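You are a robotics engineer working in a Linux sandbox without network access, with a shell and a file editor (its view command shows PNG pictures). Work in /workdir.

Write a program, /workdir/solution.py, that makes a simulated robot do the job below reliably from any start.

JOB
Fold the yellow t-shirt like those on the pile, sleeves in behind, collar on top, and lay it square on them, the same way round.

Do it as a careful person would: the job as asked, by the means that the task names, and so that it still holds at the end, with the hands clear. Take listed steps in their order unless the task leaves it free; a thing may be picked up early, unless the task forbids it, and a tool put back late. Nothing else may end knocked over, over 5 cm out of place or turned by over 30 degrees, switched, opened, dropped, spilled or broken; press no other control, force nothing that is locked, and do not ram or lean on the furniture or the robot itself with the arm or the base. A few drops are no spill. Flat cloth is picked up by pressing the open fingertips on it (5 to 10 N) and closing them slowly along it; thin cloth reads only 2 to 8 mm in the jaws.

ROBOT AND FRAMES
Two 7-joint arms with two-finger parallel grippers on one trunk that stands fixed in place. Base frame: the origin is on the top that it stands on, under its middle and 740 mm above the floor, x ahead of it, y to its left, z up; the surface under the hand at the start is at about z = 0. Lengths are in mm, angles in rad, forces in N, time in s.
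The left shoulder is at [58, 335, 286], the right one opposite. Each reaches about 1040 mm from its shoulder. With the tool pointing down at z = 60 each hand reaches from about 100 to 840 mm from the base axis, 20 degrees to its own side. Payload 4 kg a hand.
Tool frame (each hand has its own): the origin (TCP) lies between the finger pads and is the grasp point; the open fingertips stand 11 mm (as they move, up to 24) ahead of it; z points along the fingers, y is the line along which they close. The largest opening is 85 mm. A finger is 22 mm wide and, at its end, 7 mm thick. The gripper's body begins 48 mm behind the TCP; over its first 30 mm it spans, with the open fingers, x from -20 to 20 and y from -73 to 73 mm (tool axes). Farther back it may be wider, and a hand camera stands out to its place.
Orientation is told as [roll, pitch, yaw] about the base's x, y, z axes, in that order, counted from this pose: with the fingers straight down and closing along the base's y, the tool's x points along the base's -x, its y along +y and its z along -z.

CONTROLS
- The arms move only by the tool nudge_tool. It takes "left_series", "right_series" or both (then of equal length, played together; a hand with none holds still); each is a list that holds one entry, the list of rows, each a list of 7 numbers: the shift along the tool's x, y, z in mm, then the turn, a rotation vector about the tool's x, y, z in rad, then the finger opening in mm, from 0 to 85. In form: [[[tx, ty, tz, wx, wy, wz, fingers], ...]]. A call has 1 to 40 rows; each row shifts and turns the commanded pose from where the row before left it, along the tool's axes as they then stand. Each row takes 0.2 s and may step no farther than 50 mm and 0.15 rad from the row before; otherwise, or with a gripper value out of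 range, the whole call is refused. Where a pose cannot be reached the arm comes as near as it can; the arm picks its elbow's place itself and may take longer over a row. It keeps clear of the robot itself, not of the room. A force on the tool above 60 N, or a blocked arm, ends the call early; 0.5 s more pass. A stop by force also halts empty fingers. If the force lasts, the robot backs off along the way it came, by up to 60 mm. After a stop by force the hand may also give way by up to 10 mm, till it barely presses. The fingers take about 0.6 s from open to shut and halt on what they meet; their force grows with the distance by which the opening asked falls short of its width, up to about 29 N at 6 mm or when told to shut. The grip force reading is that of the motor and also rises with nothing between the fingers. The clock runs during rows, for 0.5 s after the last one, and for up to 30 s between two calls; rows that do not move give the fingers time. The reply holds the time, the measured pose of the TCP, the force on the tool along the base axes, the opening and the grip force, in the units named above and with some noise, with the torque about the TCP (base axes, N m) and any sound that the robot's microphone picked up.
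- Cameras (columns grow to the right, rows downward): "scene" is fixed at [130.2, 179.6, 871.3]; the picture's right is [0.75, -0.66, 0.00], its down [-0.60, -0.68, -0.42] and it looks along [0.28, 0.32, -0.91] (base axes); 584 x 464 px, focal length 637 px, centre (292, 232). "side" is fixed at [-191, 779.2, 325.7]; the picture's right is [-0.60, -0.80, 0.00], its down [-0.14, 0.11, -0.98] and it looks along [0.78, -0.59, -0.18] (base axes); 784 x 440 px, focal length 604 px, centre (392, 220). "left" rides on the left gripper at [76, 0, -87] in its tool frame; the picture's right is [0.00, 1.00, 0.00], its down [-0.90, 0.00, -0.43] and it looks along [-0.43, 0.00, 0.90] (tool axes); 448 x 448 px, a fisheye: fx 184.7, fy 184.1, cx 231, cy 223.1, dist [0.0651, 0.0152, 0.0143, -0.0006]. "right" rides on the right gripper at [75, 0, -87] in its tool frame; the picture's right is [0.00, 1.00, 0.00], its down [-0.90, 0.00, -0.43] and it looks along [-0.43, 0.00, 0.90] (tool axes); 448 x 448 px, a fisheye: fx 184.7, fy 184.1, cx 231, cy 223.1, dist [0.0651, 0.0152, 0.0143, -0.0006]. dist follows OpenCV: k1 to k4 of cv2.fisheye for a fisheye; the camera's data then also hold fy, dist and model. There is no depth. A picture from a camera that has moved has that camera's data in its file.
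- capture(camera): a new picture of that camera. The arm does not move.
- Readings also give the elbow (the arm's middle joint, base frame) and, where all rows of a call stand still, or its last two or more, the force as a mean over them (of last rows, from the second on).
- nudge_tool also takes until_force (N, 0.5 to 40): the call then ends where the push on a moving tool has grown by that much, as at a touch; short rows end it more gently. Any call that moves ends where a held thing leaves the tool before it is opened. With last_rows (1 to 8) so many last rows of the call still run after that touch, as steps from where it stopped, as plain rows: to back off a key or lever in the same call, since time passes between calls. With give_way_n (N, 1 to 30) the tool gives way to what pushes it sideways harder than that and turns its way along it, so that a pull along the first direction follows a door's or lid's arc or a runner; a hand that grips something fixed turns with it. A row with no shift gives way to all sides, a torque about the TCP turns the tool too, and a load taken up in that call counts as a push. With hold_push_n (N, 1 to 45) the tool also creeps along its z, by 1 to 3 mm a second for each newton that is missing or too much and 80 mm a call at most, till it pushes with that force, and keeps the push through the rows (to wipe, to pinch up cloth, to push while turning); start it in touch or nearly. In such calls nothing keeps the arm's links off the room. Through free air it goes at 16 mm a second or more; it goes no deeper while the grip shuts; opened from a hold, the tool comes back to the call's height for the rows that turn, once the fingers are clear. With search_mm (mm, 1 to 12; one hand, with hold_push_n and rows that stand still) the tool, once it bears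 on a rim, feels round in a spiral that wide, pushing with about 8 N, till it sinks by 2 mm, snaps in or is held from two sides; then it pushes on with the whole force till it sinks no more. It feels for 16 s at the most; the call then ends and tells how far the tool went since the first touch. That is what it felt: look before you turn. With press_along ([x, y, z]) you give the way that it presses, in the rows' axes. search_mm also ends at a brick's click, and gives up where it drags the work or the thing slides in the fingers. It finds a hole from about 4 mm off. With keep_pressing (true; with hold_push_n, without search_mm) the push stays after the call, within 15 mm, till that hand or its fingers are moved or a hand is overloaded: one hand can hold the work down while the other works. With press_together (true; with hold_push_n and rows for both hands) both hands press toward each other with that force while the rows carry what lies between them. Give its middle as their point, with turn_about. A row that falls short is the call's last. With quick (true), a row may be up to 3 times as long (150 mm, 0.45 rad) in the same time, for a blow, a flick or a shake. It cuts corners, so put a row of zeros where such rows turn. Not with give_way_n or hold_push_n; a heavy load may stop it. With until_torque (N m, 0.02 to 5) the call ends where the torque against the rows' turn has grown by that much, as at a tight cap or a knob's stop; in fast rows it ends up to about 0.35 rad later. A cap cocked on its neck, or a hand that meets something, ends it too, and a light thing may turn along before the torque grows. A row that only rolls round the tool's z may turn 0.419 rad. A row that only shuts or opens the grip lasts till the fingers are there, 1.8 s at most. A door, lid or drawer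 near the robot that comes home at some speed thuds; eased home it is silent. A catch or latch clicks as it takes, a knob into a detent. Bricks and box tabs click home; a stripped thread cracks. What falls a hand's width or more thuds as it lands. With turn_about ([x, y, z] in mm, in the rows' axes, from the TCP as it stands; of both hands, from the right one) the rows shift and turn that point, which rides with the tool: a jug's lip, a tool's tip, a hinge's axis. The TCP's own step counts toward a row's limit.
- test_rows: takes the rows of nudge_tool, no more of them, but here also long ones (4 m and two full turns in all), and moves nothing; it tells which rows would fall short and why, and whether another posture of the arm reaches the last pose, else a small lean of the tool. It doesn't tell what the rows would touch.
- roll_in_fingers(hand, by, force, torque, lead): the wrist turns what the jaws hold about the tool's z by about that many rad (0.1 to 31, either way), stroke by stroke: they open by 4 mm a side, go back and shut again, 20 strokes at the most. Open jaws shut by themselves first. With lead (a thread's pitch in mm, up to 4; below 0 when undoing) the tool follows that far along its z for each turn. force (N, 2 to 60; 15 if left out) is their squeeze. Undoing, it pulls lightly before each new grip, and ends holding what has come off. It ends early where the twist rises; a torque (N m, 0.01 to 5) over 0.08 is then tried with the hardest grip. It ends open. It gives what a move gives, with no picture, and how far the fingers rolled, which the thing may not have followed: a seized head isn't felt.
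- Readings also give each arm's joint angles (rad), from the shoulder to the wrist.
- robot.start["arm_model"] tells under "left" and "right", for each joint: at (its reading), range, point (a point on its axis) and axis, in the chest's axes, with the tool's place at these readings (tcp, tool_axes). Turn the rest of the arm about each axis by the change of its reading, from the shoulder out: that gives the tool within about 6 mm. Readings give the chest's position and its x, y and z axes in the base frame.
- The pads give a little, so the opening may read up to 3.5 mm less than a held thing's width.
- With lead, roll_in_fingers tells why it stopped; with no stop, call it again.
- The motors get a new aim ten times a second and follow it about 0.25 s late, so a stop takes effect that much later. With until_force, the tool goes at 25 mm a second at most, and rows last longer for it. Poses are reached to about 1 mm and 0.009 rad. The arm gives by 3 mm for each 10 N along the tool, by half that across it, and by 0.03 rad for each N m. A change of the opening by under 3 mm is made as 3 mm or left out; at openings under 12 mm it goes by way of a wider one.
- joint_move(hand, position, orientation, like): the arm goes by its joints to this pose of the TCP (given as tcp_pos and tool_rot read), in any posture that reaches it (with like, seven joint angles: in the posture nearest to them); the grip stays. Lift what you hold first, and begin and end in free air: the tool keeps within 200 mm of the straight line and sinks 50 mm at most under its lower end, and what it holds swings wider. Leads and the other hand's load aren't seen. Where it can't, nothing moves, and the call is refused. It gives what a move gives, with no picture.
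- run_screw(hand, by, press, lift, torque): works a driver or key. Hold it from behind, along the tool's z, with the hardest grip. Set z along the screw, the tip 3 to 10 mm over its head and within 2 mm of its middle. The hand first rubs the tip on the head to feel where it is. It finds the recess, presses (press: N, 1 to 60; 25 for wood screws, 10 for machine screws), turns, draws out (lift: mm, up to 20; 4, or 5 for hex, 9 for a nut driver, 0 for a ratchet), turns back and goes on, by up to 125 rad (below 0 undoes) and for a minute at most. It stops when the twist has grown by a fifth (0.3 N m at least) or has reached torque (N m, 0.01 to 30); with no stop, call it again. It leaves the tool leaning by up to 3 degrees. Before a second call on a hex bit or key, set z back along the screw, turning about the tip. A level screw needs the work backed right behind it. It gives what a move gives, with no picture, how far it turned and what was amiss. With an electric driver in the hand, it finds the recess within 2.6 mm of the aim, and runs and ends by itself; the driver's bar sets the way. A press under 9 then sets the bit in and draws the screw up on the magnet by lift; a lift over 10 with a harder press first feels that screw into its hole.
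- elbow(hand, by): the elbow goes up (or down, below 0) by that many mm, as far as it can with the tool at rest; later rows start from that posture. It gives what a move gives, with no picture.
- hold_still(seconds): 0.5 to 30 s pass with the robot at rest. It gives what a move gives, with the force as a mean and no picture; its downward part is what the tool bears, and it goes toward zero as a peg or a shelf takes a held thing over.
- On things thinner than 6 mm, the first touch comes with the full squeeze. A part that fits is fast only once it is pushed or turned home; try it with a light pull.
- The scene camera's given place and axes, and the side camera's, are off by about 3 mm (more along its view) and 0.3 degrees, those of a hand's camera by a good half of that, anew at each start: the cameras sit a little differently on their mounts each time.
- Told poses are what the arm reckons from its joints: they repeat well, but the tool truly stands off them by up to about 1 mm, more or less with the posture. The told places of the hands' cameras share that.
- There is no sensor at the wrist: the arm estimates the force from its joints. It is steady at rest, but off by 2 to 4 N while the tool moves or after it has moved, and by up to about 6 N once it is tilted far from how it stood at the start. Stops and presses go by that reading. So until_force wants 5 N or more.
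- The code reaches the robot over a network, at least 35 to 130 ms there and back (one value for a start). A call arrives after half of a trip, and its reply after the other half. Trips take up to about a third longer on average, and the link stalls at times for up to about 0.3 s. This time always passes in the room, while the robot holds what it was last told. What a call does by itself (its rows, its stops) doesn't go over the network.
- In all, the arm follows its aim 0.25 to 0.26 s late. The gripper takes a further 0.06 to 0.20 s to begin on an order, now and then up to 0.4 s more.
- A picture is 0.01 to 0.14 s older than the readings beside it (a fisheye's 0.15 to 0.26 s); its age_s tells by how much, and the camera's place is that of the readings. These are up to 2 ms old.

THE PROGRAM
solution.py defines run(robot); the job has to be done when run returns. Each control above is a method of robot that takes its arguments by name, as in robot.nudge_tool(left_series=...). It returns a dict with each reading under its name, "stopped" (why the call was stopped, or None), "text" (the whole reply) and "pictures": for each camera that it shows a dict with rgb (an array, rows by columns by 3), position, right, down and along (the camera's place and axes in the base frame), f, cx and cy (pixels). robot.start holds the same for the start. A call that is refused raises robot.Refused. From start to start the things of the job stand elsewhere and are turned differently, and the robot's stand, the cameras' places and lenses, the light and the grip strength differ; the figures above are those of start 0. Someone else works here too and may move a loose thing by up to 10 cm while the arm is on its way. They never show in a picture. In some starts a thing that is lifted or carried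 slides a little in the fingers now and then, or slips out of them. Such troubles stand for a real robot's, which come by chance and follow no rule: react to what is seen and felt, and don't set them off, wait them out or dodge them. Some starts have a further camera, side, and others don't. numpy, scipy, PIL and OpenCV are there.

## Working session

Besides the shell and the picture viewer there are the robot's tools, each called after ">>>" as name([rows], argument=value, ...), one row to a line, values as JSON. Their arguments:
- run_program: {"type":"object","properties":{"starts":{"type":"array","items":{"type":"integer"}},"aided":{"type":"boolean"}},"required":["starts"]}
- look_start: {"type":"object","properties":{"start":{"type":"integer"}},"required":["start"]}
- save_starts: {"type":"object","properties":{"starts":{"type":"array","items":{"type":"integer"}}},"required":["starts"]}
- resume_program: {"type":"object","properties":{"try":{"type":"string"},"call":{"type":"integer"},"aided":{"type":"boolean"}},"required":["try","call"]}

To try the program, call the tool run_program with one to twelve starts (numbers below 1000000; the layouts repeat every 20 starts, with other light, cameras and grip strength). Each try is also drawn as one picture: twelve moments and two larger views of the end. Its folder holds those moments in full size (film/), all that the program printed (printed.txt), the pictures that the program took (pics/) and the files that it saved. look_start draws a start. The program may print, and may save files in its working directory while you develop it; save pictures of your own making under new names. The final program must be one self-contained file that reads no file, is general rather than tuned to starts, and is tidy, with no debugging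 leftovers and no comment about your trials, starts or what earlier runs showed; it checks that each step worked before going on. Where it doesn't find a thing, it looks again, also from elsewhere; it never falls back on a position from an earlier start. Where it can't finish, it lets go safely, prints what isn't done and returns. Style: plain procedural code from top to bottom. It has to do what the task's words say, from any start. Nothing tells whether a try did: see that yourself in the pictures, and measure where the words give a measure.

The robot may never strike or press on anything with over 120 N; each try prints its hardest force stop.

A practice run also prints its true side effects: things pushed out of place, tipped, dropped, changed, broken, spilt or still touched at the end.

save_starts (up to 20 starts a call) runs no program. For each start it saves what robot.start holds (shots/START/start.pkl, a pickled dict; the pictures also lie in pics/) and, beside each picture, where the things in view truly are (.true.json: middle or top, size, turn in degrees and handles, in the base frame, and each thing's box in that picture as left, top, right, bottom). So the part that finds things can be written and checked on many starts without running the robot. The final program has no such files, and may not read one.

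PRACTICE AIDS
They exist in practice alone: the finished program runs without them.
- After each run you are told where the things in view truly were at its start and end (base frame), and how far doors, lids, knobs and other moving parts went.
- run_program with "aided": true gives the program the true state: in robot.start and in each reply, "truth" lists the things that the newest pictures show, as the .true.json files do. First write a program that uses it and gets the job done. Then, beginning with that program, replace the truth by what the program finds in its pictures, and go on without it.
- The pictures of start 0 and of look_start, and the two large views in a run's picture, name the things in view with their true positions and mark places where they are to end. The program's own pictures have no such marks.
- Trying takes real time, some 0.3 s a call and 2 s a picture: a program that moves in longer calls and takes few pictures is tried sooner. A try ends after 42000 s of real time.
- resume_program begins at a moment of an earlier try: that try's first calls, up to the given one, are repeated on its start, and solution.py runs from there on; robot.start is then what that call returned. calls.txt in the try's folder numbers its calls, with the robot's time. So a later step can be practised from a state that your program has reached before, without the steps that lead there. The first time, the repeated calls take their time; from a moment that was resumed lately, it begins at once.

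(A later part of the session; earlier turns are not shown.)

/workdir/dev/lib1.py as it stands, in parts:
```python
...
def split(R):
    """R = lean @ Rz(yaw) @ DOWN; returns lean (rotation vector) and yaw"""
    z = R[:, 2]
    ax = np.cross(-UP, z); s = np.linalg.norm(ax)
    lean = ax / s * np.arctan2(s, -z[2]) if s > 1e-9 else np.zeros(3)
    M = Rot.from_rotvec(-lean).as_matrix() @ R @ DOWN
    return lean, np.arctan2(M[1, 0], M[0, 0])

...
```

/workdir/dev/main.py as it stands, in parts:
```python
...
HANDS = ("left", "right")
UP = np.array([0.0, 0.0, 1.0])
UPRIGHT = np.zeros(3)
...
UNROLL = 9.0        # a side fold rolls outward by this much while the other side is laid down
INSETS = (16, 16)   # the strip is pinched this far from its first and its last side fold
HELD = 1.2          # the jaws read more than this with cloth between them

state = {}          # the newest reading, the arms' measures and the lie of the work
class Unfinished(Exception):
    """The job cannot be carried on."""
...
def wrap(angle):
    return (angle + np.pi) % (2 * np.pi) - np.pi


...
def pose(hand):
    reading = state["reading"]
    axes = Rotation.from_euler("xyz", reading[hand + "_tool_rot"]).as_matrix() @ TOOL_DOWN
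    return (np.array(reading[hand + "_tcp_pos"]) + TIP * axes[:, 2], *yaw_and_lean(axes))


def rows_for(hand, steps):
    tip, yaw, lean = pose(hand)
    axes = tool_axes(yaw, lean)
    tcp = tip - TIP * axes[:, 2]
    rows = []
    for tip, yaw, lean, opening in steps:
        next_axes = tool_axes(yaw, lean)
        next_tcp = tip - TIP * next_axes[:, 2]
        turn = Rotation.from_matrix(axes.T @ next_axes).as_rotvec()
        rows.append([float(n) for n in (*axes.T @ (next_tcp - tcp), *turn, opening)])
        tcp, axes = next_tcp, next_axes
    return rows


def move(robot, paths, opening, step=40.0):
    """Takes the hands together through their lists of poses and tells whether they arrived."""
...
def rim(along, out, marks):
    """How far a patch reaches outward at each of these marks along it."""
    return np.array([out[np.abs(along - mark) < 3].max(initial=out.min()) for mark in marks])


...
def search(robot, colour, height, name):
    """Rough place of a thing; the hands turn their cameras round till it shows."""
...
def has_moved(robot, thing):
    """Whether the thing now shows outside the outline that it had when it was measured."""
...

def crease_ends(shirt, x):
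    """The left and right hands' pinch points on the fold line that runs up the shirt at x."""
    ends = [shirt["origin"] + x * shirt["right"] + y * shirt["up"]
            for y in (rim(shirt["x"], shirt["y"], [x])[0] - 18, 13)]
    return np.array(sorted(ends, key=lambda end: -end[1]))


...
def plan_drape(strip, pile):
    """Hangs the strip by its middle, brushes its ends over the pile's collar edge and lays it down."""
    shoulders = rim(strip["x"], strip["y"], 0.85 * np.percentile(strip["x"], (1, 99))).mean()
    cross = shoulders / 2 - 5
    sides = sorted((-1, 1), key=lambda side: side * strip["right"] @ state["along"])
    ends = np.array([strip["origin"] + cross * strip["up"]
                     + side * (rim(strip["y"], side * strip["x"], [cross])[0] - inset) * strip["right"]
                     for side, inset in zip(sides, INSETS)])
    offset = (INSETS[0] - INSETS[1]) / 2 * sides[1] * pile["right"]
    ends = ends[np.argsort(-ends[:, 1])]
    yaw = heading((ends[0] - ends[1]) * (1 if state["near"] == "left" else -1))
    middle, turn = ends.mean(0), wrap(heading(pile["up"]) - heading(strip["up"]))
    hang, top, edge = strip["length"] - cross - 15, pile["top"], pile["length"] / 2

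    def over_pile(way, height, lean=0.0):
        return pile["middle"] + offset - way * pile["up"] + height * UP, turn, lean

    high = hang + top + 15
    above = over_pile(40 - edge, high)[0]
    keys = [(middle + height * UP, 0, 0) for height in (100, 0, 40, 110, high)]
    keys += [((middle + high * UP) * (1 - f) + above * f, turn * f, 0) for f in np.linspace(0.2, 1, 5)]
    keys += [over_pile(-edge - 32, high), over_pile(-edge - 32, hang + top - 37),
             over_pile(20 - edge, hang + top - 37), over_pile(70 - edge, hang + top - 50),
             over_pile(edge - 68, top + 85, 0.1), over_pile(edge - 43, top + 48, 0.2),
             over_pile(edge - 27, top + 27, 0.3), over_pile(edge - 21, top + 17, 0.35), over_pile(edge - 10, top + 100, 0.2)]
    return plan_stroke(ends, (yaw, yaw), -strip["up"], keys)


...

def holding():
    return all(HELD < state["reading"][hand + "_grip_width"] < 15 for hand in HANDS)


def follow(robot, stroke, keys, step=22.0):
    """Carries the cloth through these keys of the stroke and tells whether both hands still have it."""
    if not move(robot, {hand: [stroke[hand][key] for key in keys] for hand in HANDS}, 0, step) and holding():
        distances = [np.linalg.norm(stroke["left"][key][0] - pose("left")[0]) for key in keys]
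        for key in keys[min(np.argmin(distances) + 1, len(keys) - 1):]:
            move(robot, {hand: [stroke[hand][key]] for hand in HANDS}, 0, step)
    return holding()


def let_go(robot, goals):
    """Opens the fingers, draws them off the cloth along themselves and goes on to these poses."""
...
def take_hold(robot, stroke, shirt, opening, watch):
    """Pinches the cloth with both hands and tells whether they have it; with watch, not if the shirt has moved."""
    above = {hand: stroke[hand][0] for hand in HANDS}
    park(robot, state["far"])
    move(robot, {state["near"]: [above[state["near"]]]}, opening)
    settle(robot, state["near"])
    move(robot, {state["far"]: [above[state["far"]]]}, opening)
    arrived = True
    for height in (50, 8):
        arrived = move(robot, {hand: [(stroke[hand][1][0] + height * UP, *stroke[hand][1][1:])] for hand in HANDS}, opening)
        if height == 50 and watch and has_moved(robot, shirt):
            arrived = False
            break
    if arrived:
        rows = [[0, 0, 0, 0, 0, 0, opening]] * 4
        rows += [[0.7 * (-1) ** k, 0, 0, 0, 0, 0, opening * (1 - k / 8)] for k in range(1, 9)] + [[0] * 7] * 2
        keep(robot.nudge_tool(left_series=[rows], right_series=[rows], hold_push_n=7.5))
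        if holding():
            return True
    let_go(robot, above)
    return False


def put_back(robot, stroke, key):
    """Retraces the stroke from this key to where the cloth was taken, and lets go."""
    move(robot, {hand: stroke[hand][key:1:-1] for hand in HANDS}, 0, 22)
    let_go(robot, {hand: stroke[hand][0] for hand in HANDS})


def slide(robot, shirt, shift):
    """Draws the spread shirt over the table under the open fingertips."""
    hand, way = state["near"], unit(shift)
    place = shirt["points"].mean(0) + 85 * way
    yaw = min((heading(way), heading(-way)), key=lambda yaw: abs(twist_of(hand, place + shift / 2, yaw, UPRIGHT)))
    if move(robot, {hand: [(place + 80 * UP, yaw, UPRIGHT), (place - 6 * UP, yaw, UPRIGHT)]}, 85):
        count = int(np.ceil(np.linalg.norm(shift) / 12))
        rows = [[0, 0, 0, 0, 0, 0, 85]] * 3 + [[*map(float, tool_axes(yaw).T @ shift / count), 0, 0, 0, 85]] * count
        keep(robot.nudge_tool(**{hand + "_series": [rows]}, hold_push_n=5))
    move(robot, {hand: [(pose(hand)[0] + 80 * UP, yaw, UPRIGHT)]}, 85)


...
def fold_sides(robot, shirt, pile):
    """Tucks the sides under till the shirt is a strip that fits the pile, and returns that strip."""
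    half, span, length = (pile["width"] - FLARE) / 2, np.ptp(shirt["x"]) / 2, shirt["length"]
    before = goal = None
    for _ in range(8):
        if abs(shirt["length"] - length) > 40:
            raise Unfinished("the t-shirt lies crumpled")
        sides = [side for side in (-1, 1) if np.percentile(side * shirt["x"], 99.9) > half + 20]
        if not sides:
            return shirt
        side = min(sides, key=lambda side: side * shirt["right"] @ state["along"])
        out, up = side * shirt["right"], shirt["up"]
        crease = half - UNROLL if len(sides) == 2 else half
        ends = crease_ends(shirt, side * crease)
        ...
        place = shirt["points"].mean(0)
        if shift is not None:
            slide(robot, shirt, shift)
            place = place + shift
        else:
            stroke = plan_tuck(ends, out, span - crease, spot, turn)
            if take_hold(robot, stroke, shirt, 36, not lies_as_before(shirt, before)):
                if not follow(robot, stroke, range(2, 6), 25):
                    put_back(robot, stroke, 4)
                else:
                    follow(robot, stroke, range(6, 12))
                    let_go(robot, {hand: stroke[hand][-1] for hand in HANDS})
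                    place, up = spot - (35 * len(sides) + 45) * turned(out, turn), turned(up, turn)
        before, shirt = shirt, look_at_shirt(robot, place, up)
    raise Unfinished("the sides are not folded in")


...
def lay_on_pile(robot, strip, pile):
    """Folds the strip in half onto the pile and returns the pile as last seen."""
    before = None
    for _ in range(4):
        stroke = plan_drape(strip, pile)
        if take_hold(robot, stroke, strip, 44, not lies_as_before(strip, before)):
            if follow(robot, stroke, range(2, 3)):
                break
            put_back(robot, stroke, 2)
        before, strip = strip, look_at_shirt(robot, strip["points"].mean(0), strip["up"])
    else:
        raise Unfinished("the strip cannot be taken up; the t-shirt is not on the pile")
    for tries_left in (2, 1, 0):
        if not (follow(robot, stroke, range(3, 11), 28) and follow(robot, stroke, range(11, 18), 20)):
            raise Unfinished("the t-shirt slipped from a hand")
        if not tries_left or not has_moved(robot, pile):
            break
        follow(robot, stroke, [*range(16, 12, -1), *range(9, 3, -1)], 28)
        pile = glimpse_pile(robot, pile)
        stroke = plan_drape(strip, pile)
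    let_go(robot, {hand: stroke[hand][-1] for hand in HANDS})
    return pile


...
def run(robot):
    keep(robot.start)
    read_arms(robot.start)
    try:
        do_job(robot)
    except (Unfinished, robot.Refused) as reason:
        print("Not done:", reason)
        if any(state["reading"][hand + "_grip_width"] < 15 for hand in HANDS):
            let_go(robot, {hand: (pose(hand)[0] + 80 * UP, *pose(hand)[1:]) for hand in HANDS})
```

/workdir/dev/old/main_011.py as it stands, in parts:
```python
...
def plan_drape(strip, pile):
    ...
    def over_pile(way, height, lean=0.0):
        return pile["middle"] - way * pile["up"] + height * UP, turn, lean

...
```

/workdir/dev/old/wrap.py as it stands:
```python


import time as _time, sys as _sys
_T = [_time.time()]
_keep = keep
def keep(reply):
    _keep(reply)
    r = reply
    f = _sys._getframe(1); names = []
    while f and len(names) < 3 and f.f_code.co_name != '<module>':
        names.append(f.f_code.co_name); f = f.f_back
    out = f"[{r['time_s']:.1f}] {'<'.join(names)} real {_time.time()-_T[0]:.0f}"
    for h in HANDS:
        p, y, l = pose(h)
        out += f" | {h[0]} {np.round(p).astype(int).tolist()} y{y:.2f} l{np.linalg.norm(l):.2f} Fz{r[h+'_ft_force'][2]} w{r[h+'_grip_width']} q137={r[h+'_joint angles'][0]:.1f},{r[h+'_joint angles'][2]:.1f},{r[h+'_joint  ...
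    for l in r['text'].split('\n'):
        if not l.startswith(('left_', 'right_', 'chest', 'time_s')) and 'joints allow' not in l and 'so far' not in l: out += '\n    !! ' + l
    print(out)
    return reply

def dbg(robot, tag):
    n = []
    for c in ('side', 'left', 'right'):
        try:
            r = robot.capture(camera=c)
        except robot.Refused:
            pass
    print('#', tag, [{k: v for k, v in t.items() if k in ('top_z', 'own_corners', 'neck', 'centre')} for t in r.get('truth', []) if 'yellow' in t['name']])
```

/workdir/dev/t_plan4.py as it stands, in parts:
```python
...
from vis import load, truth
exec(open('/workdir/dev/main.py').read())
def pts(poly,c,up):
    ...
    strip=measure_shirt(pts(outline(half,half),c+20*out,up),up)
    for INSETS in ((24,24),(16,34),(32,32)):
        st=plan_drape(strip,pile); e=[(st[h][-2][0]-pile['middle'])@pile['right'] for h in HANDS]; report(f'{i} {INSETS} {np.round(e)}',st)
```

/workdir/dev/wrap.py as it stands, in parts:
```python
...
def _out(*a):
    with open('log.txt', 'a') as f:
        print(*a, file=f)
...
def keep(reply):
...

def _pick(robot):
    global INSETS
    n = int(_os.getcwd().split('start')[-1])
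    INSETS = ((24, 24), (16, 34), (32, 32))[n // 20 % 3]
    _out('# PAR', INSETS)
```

View /workdir/pics/s.png

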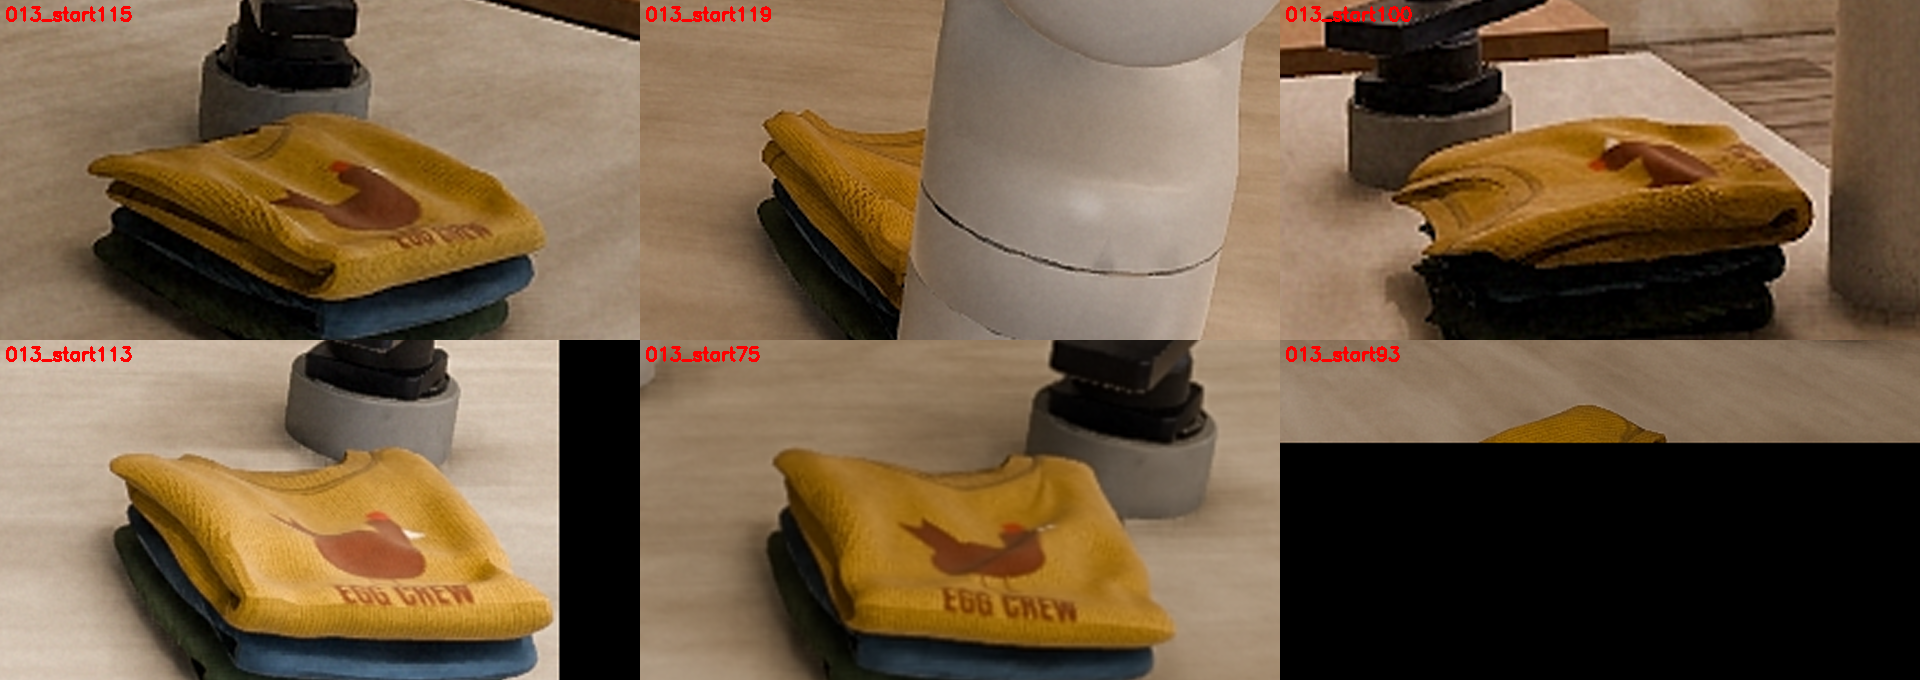

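```bash
cd /workdir && cat > dev/slides.py <<'EOF'
import sys, re, glob, os, numpy as np
for d in sorted(sum((glob.glob('/workdir/runs/'+a+'_*') for a in sys.argv[1:]),[])):
    f=d+'/log.txt' if os.path.exists(d+'/log.txt') else d+'/printed.txt'
    o=None; sh=None; out=[]
    for l in open(f):
        if l.startswith('# look_at_shirt'):
            n=np.array(re.search(r'origin \[(.*?)\]',l).group(1).split(),float); a=float(re.search(r'up (\S+)',l).group(1))
            if sh is not None: out.append('%.0f>%.0f (%+.1f)'%(np.linalg.norm(sh),(n-o)@sh/np.linalg.norm(sh),a-a0))
            o=n; a0=a; sh=None
        if l.startswith('# choose_shift ['): sh=np.array(re.search(r'\[(.*?)\]',l).group(1).split(),float)[:2]
    if out: print(os.path.basename(d),int(d.split('start')[1])%20,out)
EOF
python3 dev/slides.py 011 012 013; grep -v '^T ' runs/013_start99/log.txt | grep 'slide' | cut -c1-125
```

```text
011_start20 0 ['88>84 (-0.2)']
011_start22 2 ['130>112 (+0.3)']
011_start23 3 ['96>95 (+0.1)']
011_start25 5 ['57>56 (-0.1)']
011_start27 7 ['173>171 (+0.1)']
011_start28 8 ['68>69 (+0.1)']
011_start29 9 ['187>170 (-1.0)']
011_start31 11 ['102>99 (+0.3)']
011_start34 14 ['200>197 (+0.3)']
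011_start36 16 ['159>158 (+0.5)']
011_start37 17 ['51>51 (-0.1)']
012_start40 0 ['88>43 (-0.3)', '40>18 (+0.0)', '18>6 (-0.2)']
012_start41 1 ['148>147 (+0.0)']
012_start42 2 ['136>100 (+0.5)', '40>40 (-0.3)']
012_start45 5 ['40>17 (-0.1)', '24>24 (+0.0)']
012_start49 9 ['183>182 (-0.4)']
012_start50 10 ['75>74 (+0.3)']
012_start52 12 ['133>132 (+0.2)']
012_start53 13 ['32>31 (+0.0)']
012_start58 18 ['62>58 (-0.2)']
012_start59 19 ['94>93 (+0.0)']
013_start100 0 ['88>85 (-0.3)']
013_start119 19 ['91>92 (-0.2)']
013_start60 0 ['88>69 (+0.0)', '18>15 (-0.4)']
013_start73 13 ['33>32 (+0.1)']
013_start79 19 ['101>101 (-0.2)']
013_start80 0 ['88>79 (+0.7)']
013_start93 13 ['40>37 (-0.1)']
013_start99 19 ['101>55 (+0.1)', '33>6 (+0.0)', '43>42 (-0.1)']
[23.7] move<slide<fold_sides real 18 | l [455, 370, -6] y-1.25 l0.00 Fz2.2 w85.1 q137=-0.2,-0.1,1.2 | r [341, -45, 200] y0.80
[26.7] slide<fold_sides<do_job real 38 | l [487, 274, -11] y-1.25 l0.00 Fz3.1 w85.1 q137=0.1,-0.1,1.0 | r [341, -45, 200] y0.
[27.8] move<slide<fold_sides real 45 | l [486, 275, 68] y-1.25 l0.00 Fz0.9 w85.1 q137=0.0,-0.1,1.0 | r [341, -45, 200] y0.80 
[35.4] move<slide<fold_sides real 55 | l [466, 317, -6] y-1.33 l0.00 Fz1.1 w85.1 q137=-0.0,-0.1,1.2 | r [341, -45, 200] y0.80
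[37.2] slide<fold_sides<do_job real 81 | l [474, 284, -11] y-1.33 l0.00 Fz3.6 w85.1 q137=0.1,-0.1,1.1 | r [341, -45, 200] y0.
[38.3] move<slide<fold_sides real 95 | l [473, 285, 70] y-1.33 l0.00 Fz1.3 w85.1 q137=0.0,-0.1,1.1 | r [341, -45, 200] y0.80 
[45.7] move<slide<fold_sides real 105 | l [479, 314, -6] y-1.19 l0.00 Fz0.1 w85.1 q137=0.0,-0.0,1.1 | r [341, -45, 200] y0.80
[47.7] slide<fold_sides<do_job real 145 | l [494, 275, -11] y-1.19 l0.00 Fz4.3 w85.1 q137=0.1,-0.0,1.0 | r [341, -45, 200] y0
[48.8] move<slide<fold_sides real 159 | l [494, 275, 67] y-1.20 l0.00 Fz2.2 w85.1 q137=0.1,-0.0,1.0 | r [341, -45, 200] y0.80
```

```bash
cd /workdir && cp dev/main.py dev/old/main_013.py && python3 - <<'EOF'
s=open('dev/main.py').read()
def rep(a,b):
    global s
    assert s.count(a)==1,(s.count(a),a)
    s=s.replace(a,b)
rep('''INSETS = (16, 16)   # the strip is pinched this far from its first and its last side fold
''','''INSET = 32.0        # the strip is pinched this far from its edges, over the middles of the tucked sides
''')
rep('''    sides = sorted((-1, 1), key=lambda side: side * strip["right"] @ state["along"])
    ends = np.array([strip["origin"] + cross * strip["up"]
                     + side * (rim(strip["y"], side * strip["x"], [cross])[0] - inset) * strip["right"]
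                     for side, inset in zip(sides, INSETS)])
    offset = (INSETS[0] - INSETS[1]) / 2 * sides[1] * pile["right"]
    ends = ends[np.argsort(-ends[:, 1])]
''','''    xs = [side * (rim(strip["y"], side * strip["x"], [cross])[0] - INSET) for side in (-1, 1)]
    ends = by_hand([strip["origin"] + cross * strip["up"] + x * strip["right"] for x in xs])
''')
rep('pile["middle"] + offset - way','pile["middle"] - way')
rep('''def crease_ends(shirt, x):
    """The left and right hands' pinch points on the fold line that runs up the shirt at x."""
    ends = [shirt["origin"] + x * shirt["right"] + y * shirt["up"]
            for y in (rim(shirt["x"], shirt["y"], [x])[0] - 18, 13)]
    return np.array(sorted(ends, key=lambda end: -end[1]))
''','''def by_hand(places):
    """The two places, the left hand's first."""
    return np.array(sorted(places, key=lambda place: -place[1]))


def crease_ends(shirt, x):
    """The pinch points, at shoulder and hem, of the fold line that runs up the shirt at x."""
    return by_hand([shirt["origin"] + x * shirt["right"] + y * shirt["up"]
                    for y in (rim(shirt["x"], shirt["y"], [x])[0] - 18, 13)])
''')
rep('''def holding():
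    return all(HELD < state["reading"][hand + "_grip_width"] < 15 for hand in HANDS)


def follow(robot, stroke, keys, step=22.0):
    """Carries the cloth through these keys of the stroke and tells whether both hands still have it."""
    if not move(robot, {hand: [stroke[hand][key] for key in keys] for hand in HANDS}, 0, step) and holding():
        distances = [np.linalg.norm(stroke["left"][key][0] - pose("left")[0]) for key in keys]
        for key in keys[min(np.argmin(distances) + 1, len(keys) - 1):]:
            move(robot, {hand: [stroke[hand][key]] for hand in HANDS}, 0, step)
    return holding()
''','''def holding(hands=all):
    return hands(HELD < state["reading"][hand + "_grip_width"] < 15 for hand in HANDS)


def nearest_key(stroke, keys):
    return min(keys, key=lambda key: sum(np.linalg.norm(stroke[hand][key][0] - pose(hand)[0]) for hand in HANDS))


def follow(robot, stroke, keys, step=22.0, hands=all):
    """Carries the cloth through these keys of the stroke, and tells whether all (or any) hands still have it."""
    if not move(robot, {hand: [stroke[hand][key] for key in keys] for hand in HANDS}, 0, step):
        for key in keys[keys.index(nearest_key(stroke, keys)) + 1:] or keys[-1:]:
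            if holding(hands):
                move(robot, {hand: [stroke[hand][key]] for hand in HANDS}, 0, step)
    return holding(hands)
''')
rep('''def put_back(robot, stroke, key):
    """Retraces the stroke from this key to where the cloth was taken, and lets go."""
    move(robot, {hand: stroke[hand][key:1:-1] for hand in HANDS}, 0, 22)
    let_go(robot, {hand: stroke[hand][0] for hand in HANDS})
''','''def put_back(robot, stroke):
    """Retraces the rise of the stroke to where the cloth was taken, and lets go."""
    key = nearest_key(stroke, range(1, 5))
    move(robot, {hand: [*stroke[hand][key:1:-1], raised(stroke[hand][1], 12)] for hand in HANDS}, 0, 22)
    let_go(robot, {hand: stroke[hand][0] for hand in HANDS})
''')
rep('''def rows_for(hand, steps):''','''def raised(pose, height):
    return (pose[0] + height * UP, *pose[1:])


def rows_for(hand, steps):''')
s=s.replace("def raised(pose, height):\n    return (pose[0] + height * UP, *pose[1:])","def raised(goal, height):\n    return (goal[0] + height * UP, *goal[1:])")
rep('''{hand: [(stroke[hand][1][0] + height * UP, *stroke[hand][1][1:])] for hand in HANDS}''','''{hand: [raised(stroke[hand][1], height)] for hand in HANDS}''')
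rep('''{hand: (pose(hand)[0] + 80 * UP, *pose(hand)[1:]) for hand in HANDS}''','''{hand: raised(pose(hand), 80) for hand in HANDS}''')
rep('''    move(robot, {hand: [(pose(hand)[0] + 80 * UP, yaw, UPRIGHT)]}, 85)''','''    move(robot, {hand: [raised(pose(hand), 80)]}, 85)''')
rep("put_back(robot, stroke, 4)","put_back(robot, stroke)")
rep("put_back(robot, stroke, 2)","put_back(robot, stroke)")
rep("[[0, 0, 0, 0, 0, 0, 85]] * 3 +","[[0, 0, 0, 0, 0, 0, 85]] * 5 +")
rep("hold_push_n=5)","hold_push_n=8)")
rep("    for _ in range(8):\n        if abs(shirt","    for _ in range(10):\n        if abs(shirt")
rep('''                    follow(robot, stroke, range(6, 12))''','''                    follow(robot, stroke, range(6, 12), hands=any)''')
rep('''        if not (follow(robot, stroke, range(3, 11), 28) and follow(robot, stroke, range(11, 18), 20)):
            raise Unfinished("the t-shirt slipped from a hand")
        if not tries_left or not has_moved(robot, pile):
            break
''','''        if not (follow(robot, stroke, range(3, 11), 28, any) and follow(robot, stroke, range(11, 18), 20, any)):
            raise Unfinished("the t-shirt slipped from both hands")
        if not (tries_left and holding() and has_moved(robot, pile)):
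            break
''')
open('dev/main.py','w').write(s)
w=open('dev/wrap.py').read()
w=w[:w.index('def _pick')]+'''def _shifted(t, d):
    t = dict(t)
    for k in ('points', 'origin', 'middle'):
        if k in t: t[k] = t[k] + d
    return t

def _patch(name, make):
    globals()[name] = make(globals()[name])

def _pick(robot):
    global INSET
    n = int(_os.getcwd().split('start')[-1])
    test = _TESTS.get(n, '')
    _out('# PAR', test)
    count = {}
    def nth(k):
        count[k] = count.get(k, 0) + 1
        return count[k]
    if test.startswith('inset'):
        INSET = float(test[5:])
    if test == 'shirt':
        def make(f):
            def _w(robot, stroke, shirt, opening, watch):
                k = nth('h')
                return f(robot, stroke, _shifted(shirt, np.array([25., 20, 0]) * (-1) ** (k // 2)) if k in (1, 3, 5) else shirt, opening, watch)
            return _w
        _patch('take_hold', make)
    if test.startswith('pile'):
        def make(f):
            def _w(*a):
                p = f(*a)
                return _shifted(p, 60 * (state['along'] if test == 'pile1' else -p['up'])) if nth('p') == 2 else p
            return _w
        _patch('look_at_pile', make)
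    if test.startswith('slip'):
        stage, hand = test[4], state
        def make(f):
            def _w(robot, stroke, keys, *a, **k):
                keys = list(keys); tuck = len(stroke['left']) == 13
                hit = {'1': tuck and keys[0] == 2 and nth('a') == 1, '2': tuck and keys[0] == 2 and nth('b') == 2,
                       '3': not tuck and keys[0] == 3, '4': not tuck and keys[0] == 2 and nth('d') == 1}[stage]
                if not hit: return f(robot, stroke, keys, *a, **k)
                cut = 1 if stage == '4' else 3 if stage == '3' else 2
                f(robot, stroke, keys[:cut], *a, **k)
                keep(robot.nudge_tool(**{state['near' if n % 2 else 'far'] + '_series': [[[0] * 6 + [25]] * 4 + [[0] * 7] * 4]}))
                _out('# slip made')
                return f(robot, stroke, keys[cut:], *a, **k) if stage == '3' else holding()
            return _w
        _patch('follow', make)

_TESTS = {123: 'shirt', 127: 'shirt', 125: 'pile1', 126: 'pile2', 124: 'slip4', 132: 'slip1', 139: 'slip2', 136: 'slip3',
          120: 'inset38', 130: 'inset38', 134: 'inset38', 129: 'inset38'}
'''
open('dev/wrap.py','w').write(w)
t=open('dev/t_plan4.py').read()
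t=t.replace("for INSETS in ((24,24),(16,34),(32,32)):","for INSET in (38,):").replace("{INSETS}","{INSET}")
open('dev/t_plan4.py','w').write(t)
EOF
python3 dev/t_plan4.py 0 9 10 14 | cut -c1-220; cat dev/main.py dev/wrap.py > solution.py; python3 -m pyflakes dev/main.py 2>&1 | head
```

```text
  0 38 [-34.  34.]: hands 8 arms 21 | reach 15 arm 19 post 235 side 0.35>0.43 fw -0.34 tw 1.2 | reach 81 arm 20 post 20 side -0.38>-0.21 fw -0.08 tw 0.9
  9 38 [-34.  34.]: hands 8 arms 94 | reach 15 arm 36 post 180 side 0.35>0.31 fw -0.41 tw 1.4 | reach 100 arm 74 post 20 side -0.38>-0.22 fw -0.09 tw 0.7
  10 38 [-34.  34.]: hands 7 arms 21 | reach 21 arm 35 post 166 side 0.43>0.47 fw -0.39 tw 1.3 | reach 71 arm 20 post 19 side -0.31>-0.05 fw -0.05 tw 1.0
  14 38 [ 34. -34.]: hands 7 arms 63 | reach 72 arm 137 post 67 side 0.52>0.45 fw 0.29 tw 1.8 | reach 14 arm 50 post 19 side -0.23>0.03 fw -0.52 tw 1.4
python3.13: No module named pyflakes
```

>>> run_program(starts=[123,127,125,126,124,132,139,136,120,130,134,129], aided=true)

```text
start 123: the program ran to its end; ended at 204 s after 118 calls; force stops 0; side effects: none; picture: runs/014_start123/film.png
truly, at the start (base frame, mm): yellow t-shirt middle [495.0, -416.0, 2.0], its own corners (two of the hem, then the upper outer ends) [[717.0, -375.0, 2.0], [521.0, -191.0, 4.0], [282.0, -338.0, 3.0], [588.0, -623.0, 3.0]], the middle of its top edge [385.0, -534.0, 2.0], 100% lying open; folded blue t-shirt middle [269.0, -84.0, 30.0], turned 113.0 degrees; folded green t-shirt middle [261.0, -86.0, 10.0], turned 110.0 degrees
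truly, at the end (base frame, mm): yellow t-shirt middle [274.0, -77.0, 52.0], its own corners (two of the hem, then the upper outer ends) [[219.0, -141.0, 53.0], [185.0, -51.0, 55.0], [235.0, -116.0, 47.0], [221.0, -71.0, 53.0]], the middle of its top edge [192.0, -113.0, 42.0], 30% lying open; folded blue t-shirt middle [269.0, -84.0, 30.0], turned 113.0 degrees; folded green t-shirt middle [261.0, -86.0, 10.0], turned 110.0 degrees
The t-shirt lies folded on the pile; its edges are within 8 mm of the pile's.

start 127: the program ran to its end; ended at 224 s after 119 calls; force stops 0; side effects: none; picture: runs/014_start127/film.png
truly, at the start (base frame, mm): yellow t-shirt middle [390.0, 462.0, 2.0], its own corners (two of the hem, then the upper outer ends) [[324.0, 679.0, 2.0], [163.0, 463.0, 4.0], [335.0, 242.0, 3.0], [585.0, 578.0, 3.0]], the middle of its top edge [519.0, 366.0, 2.0], 100% lying open; folded blue t-shirt middle [137.0, 107.0, 30.0], turned -136.0 degrees; folded green t-shirt middle [144.0, 102.0, 10.0], turned -138.0 degrees
truly, at the end (base frame, mm): yellow t-shirt middle [130.0, 110.0, 53.0], its own corners (two of the hem, then the upper outer ends) [[219.0, 104.0, 48.0], [166.0, 43.0, 48.0], [174.0, 90.0, 45.0], [126.0, 61.0, 54.0]], the middle of its top edge [191.0, 39.0, 41.0], 29% lying open; folded blue t-shirt middle [136.0, 107.0, 30.0], turned -136.0 degrees; folded green t-shirt middle [144.0, 102.0, 10.0], turned -138.0 degrees
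The t-shirt lies folded on the pile; its edges are within 6 mm of the pile's.

start 125: the program ran to its end; ended at 183 s after 111 calls; force stops 0; side effects: none; picture: runs/014_start125/film.png
truly, at the start (base frame, mm): yellow t-shirt middle [468.0, 392.0, 2.0], its own corners (two of the hem, then the upper outer ends) [[424.0, 614.0, 2.0], [243.0, 415.0, 4.0], [392.0, 179.0, 3.0], [674.0, 488.0, 3.0]], the middle of its top edge [587.0, 284.0, 2.0], 100% lying open; folded blue t-shirt middle [211.0, 119.0, 30.0], turned -168.0 degrees; folded green t-shirt middle [217.0, 114.0, 10.0], turned -171.0 degrees
truly, at the end (base frame, mm): yellow t-shirt middle [207.0, 133.0, 52.0], its own corners (two of the hem, then the upper outer ends) [[290.0, 78.0, 49.0], [189.0, 55.0, 50.0], [223.0, 97.0, 45.0], [227.0, 72.0, 47.0]], the middle of its top edge [216.0, 43.0, 42.0], 31% lying open; folded blue t-shirt middle [211.0, 119.0, 30.0], turned -168.0 degrees; folded green t-shirt middle [217.0, 114.0, 10.0], turned -171.0 degrees
The t-shirt lies folded on the pile; its edges are within 12 mm of the pile's.

start 126: the program ran to its end; ended at 151 s after 96 calls; force stops 0; side effects: none; picture: runs/014_start126/film.png
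truly, at the start (base frame, mm): yellow t-shirt middle [471.0, -297.0, 2.0], its own corners (two of the hem, then the upper outer ends) [[693.0, -252.0, 2.0], [493.0, -72.0, 4.0], [257.0, -222.0, 3.0], [567.0, -502.0, 3.0]], the middle of its top edge [363.0, -417.0, 2.0], 100% lying open; folded blue t-shirt middle [242.0, -6.0, 30.0], turned 112.0 degrees; folded green t-shirt middle [233.0, -9.0, 10.0], turned 110.0 degrees
truly, at the end (base frame, mm): yellow t-shirt middle [303.0, 22.0, 42.0], its own corners (two of the hem, then the upper outer ends) [[276.0, -55.0, 53.0], [228.0, 27.0, 48.0], [275.0, -32.0, 46.0], [257.0, 50.0, 56.0]], the middle of its top edge [224.0, -10.0, 42.0], 27% lying open; folded blue t-shirt middle [242.0, -6.0, 30.0], turned 112.0 degrees; folded green t-shirt middle [233.0, -9.0, 10.0], turned 110.0 degrees
The t-shirt lies folded on the pile; its edges are within 24 mm of the pile's.

start 124: the program ran to its end; ended at 160 s after 96 calls; force stops 0; side effects: none; picture: runs/014_start124/film.png
truly, at the start (base frame, mm): yellow t-shirt middle [447.0, -359.0, 2.0], its own corners (two of the hem, then the upper outer ends) [[673.0, -337.0, 2.0], [493.0, -137.0, 4.0], [242.0, -262.0, 3.0], [522.0, -573.0, 3.0]], the middle of its top edge [327.0, -466.0, 2.0], 100% lying open
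truly, at the end (base frame, mm): yellow t-shirt middle [190.0, -72.0, 53.0], its own corners (two of the hem, then the upper outer ends) [[184.0, -152.0, 55.0], [102.0, -107.0, 51.0], [183.0, -133.0, 55.0], [148.0, -97.0, 57.0]], the middle of its top edge [141.0, -147.0, 42.0], 30% lying open; folded blue t-shirt middle [185.0, -73.0, 30.0], turned 144.0 degrees; folded green t-shirt middle [186.0, -86.0, 10.0], turned 141.0 degrees
The t-shirt lies folded on the pile; its edges are within 9 mm of the pile's.

start 132: the program ran to its end; ended at 229 s after 118 calls; force stops 0; side effects: none; picture: runs/014_start132/film.png
truly, at the start (base frame, mm): yellow t-shirt middle [405.0, 433.0, 2.0], its own corners (two of the hem, then the upper outer ends) [[412.0, 659.0, 2.0], [191.0, 505.0, 4.0], [283.0, 241.0, 3.0], [627.0, 480.0, 3.0]], the middle of its top edge [497.0, 300.0, 2.0], 100% lying open; folded blue t-shirt middle [180.0, 107.0, 30.0], turned -166.0 degrees; folded green t-shirt middle [185.0, 101.0, 10.0], turned -169.0 degrees
truly, at the end (base frame, mm): yellow t-shirt middle [482.0, 318.0, 8.0], its own corners (two of the hem, then the upper outer ends) [[463.0, 518.0, 2.0], [338.0, 422.0, 2.0], [466.0, 198.0, 1.0], [668.0, 326.0, 3.0]], the middle of its top edge [574.0, 196.0, 10.0], 63% lying open; folded blue t-shirt middle [180.0, 107.0, 30.0], turned -166.0 degrees; folded green t-shirt middle [185.0, 101.0, 10.0], turned -169.0 degrees
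Not done: the sides are not folded in

start 139: the program crashed; ended at 162 s after 91 calls; force stops 0; side effects: none; picture: runs/014_start139/film.png
truly, at the start (base frame, mm): yellow t-shirt middle [432.0, 446.0, 2.0], its own corners (two of the hem, then the upper outer ends) [[391.0, 669.0, 2.0], [207.0, 473.0, 4.0], [353.0, 234.0, 3.0], [639.0, 539.0, 3.0]], the middle of its top edge [549.0, 336.0, 2.0], 100% lying open; folded blue t-shirt middle [199.0, 165.0, 30.0], turned -119.0 degrees; folded green t-shirt middle [213.0, 168.0, 10.0], turned -122.0 degrees
truly, at the end (base frame, mm): yellow t-shirt middle [372.0, 229.0, 12.0], its own corners (two of the hem, then the upper outer ends) [[363.0, 405.0, 11.0], [259.0, 355.0, 7.0], [389.0, 147.0, 1.0], [397.0, 203.0, 1.0]], the middle of its top edge [451.0, 98.0, 2.0], 41% lying open; folded blue t-shirt middle [199.0, 165.0, 30.0], turned -119.0 degrees; folded green t-shirt middle [213.0, 168.0, 10.0], turned -122.0 degrees
Traceback (most recent call last):
  File "solution.py", line 855, in run
    _run(robot)
    ~~~~^^^^^^^
  File "solution.py", line 781, in run
    do_job(robot)
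    ~~~~~~^^^^^^^
  File "solution.py", line 768, in do_job
    strip = fold_sides(robot, shirt, pile)
  File "solution.py", line 706, in fold_sides
    before, shirt = shirt, look_at_shirt(robot, place, up)
                           ~~~~~~~~~~~~~^^^^^^^^^^^^^^^^^^
  File "solution.py", line 824, in _w
    r = inner(*a, **k)
  File "solution.py", line 416, in look_at_shirt
    return measure_shirt(points, collar_direction(points) if up is None else up)
  File "solution.py", line 359, in measure_shirt
    hem = np.percentile(y[np.abs(x - centre) < 40], 0.2)
IndexError: index -1 is out of bounds for axis 0 with size 0

start 136: the program ran to its end; ended at 179 s after 103 calls; force stops 0; side effects: none; picture: runs/014_start136/film.png
truly, at the start (base frame, mm): yellow t-shirt middle [353.0, 476.0, 2.0], its own corners (two of the hem, then the upper outer ends) [[313.0, 699.0, 2.0], [128.0, 503.0, 4.0], [273.0, 264.0, 3.0], [560.0, 568.0, 3.0]], the middle of its top edge [470.0, 366.0, 2.0], 100% lying open; folded blue t-shirt middle [141.0, 123.0, 30.0], turned -116.0 degrees; folded green t-shirt middle [154.0, 127.0, 10.0], turned -119.0 degrees
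truly, at the end (base frame, mm): yellow t-shirt middle [165.0, 142.0, 57.0], its own corners (two of the hem, then the upper outer ends) [[214.0, 135.0, 57.0], [184.0, 140.0, 42.0], [252.0, 63.0, 2.0], [178.0, 124.0, 78.0]], the middle of its top edge [210.0, 102.0, 42.0], 25% lying open; folded blue t-shirt middle [141.0, 123.0, 30.0], turned -116.0 degrees; folded green t-shirt middle [154.0, 127.0, 10.0], turned -119.0 degrees
Not done: the t-shirt lies on the pile, but its edges are off by [  7. -29.  -2.  25.] mm

start 120: the program ran to its end; ended at 184 s after 103 calls; force stops 0; side effects: none; picture: runs/014_start120/film.png
truly, at the start (base frame, mm): yellow t-shirt middle [484.0, 409.0, 2.0], its own corners (two of the hem, then the upper outer ends) [[426.0, 627.0, 2.0], [258.0, 417.0, 4.0], [422.0, 191.0, 3.0], [683.0, 517.0, 3.0]], the middle of its top edge [610.0, 308.0, 2.0], 100% lying open; folded blue t-shirt middle [147.0, 190.0, 30.0], turned -140.0 degrees; folded green t-shirt middle [152.0, 183.0, 10.0], turned -143.0 degrees
truly, at the end (base frame, mm): yellow t-shirt middle [137.0, 196.0, 53.0], its own corners (two of the hem, then the upper outer ends) [[241.0, 192.0, 48.0], [173.0, 119.0, 47.0], [171.0, 178.0, 45.0], [128.0, 150.0, 54.0]], the middle of its top edge [185.0, 119.0, 45.0], 29% lying open; folded blue t-shirt middle [147.0, 190.0, 30.0], turned -140.0 degrees; folded green t-shirt middle [152.0, 183.0, 10.0], turned -143.0 degrees
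The t-shirt lies folded on the pile; its edges are within 8 mm of the pile's.

start 130: the program ran to its end; ended at 172 s after 100 calls; force stops 0; side effects: none; picture: runs/014_start130/film.png
truly, at the start (base frame, mm): yellow t-shirt middle [398.0, 374.0, 2.0], its own corners (two of the hem, then the upper outer ends) [[434.0, 597.0, 2.0], [195.0, 473.0, 4.0], [253.0, 199.0, 3.0], [624.0, 392.0, 3.0]], the middle of its top edge [473.0, 231.0, 2.0], 100% lying open; folded blue t-shirt middle [108.0, 130.0, 30.0], turned -142.0 degrees; folded green t-shirt middle [112.0, 122.0, 10.0], turned -144.0 degrees
truly, at the end (base frame, mm): yellow t-shirt middle [103.0, 138.0, 52.0], its own corners (two of the hem, then the upper outer ends) [[203.0, 129.0, 50.0], [128.0, 68.0, 54.0], [127.0, 112.0, 46.0], [147.0, 98.0, 46.0]], the middle of its top edge [151.0, 63.0, 42.0], 31% lying open; folded blue t-shirt middle [108.0, 131.0, 30.0], turned -142.0 degrees; folded green t-shirt middle [112.0, 122.0, 10.0], turned -144.0 degrees
The t-shirt lies folded on the pile; its edges are within 16 mm of the pile's.

start 134: the program ran to its end; ended at 178 s after 101 calls; force stops 0; side effects: none; picture: runs/014_start134/film.png
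truly, at the start (base frame, mm): yellow t-shirt middle [303.0, -176.0, 2.0], its own corners (two of the hem, then the upper outer ends) [[529.0, -178.0, 2.0], [371.0, 40.0, 4.0], [109.0, -58.0, 3.0], [354.0, -397.0, 3.0]], the middle of its top edge [172.0, -270.0, 2.0], 100% lying open
truly, at the end (base frame, mm): yellow t-shirt middle [111.0, 149.0, 52.0], its own corners (two of the hem, then the upper outer ends) [[96.0, 55.0, 51.0], [30.0, 114.0, 50.0], [91.0, 90.0, 48.0], [55.0, 150.0, 60.0]], the middle of its top edge [54.0, 80.0, 48.0], 28% lying open; folded blue t-shirt middle [111.0, 145.0, 30.0], turned 143.0 degrees; folded green t-shirt middle [111.0, 132.0, 10.0], turned 141.0 degrees
The t-shirt lies folded on the pile; its edges are within 13 mm of the pile's.

start 129: the program ran to its end; ended at 170 s after 101 calls; force stops 0; side effects: none; picture: runs/014_start129/film.png
truly, at the start (base frame, mm): yellow t-shirt middle [396.0, 449.0, 2.0], its own corners (two of the hem, then the upper outer ends) [[309.0, 658.0, 2.0], [170.0, 427.0, 4.0], [363.0, 224.0, 3.0], [578.0, 583.0, 3.0]], the middle of its top edge [534.0, 366.0, 2.0], 100% lying open; folded blue t-shirt middle [141.0, 140.0, 30.0], turned -130.0 degrees; folded green t-shirt middle [152.0, 138.0, 10.0], turned -133.0 degrees
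truly, at the end (base frame, mm): yellow t-shirt middle [133.0, 151.0, 53.0], its own corners (two of the hem, then the upper outer ends) [[207.0, 132.0, 55.0], [178.0, 76.0, 47.0], [184.0, 146.0, 51.0], [155.0, 107.0, 53.0]], the middle of its top edge [201.0, 96.0, 45.0], 28% lying open; folded blue t-shirt middle [141.0, 140.0, 30.0], turned -130.0 degrees; folded green t-shirt middle [152.0, 138.0, 10.0], turned -133.0 degrees
The t-shirt lies folded on the pile; its edges are within 9 mm of the pile's.
```

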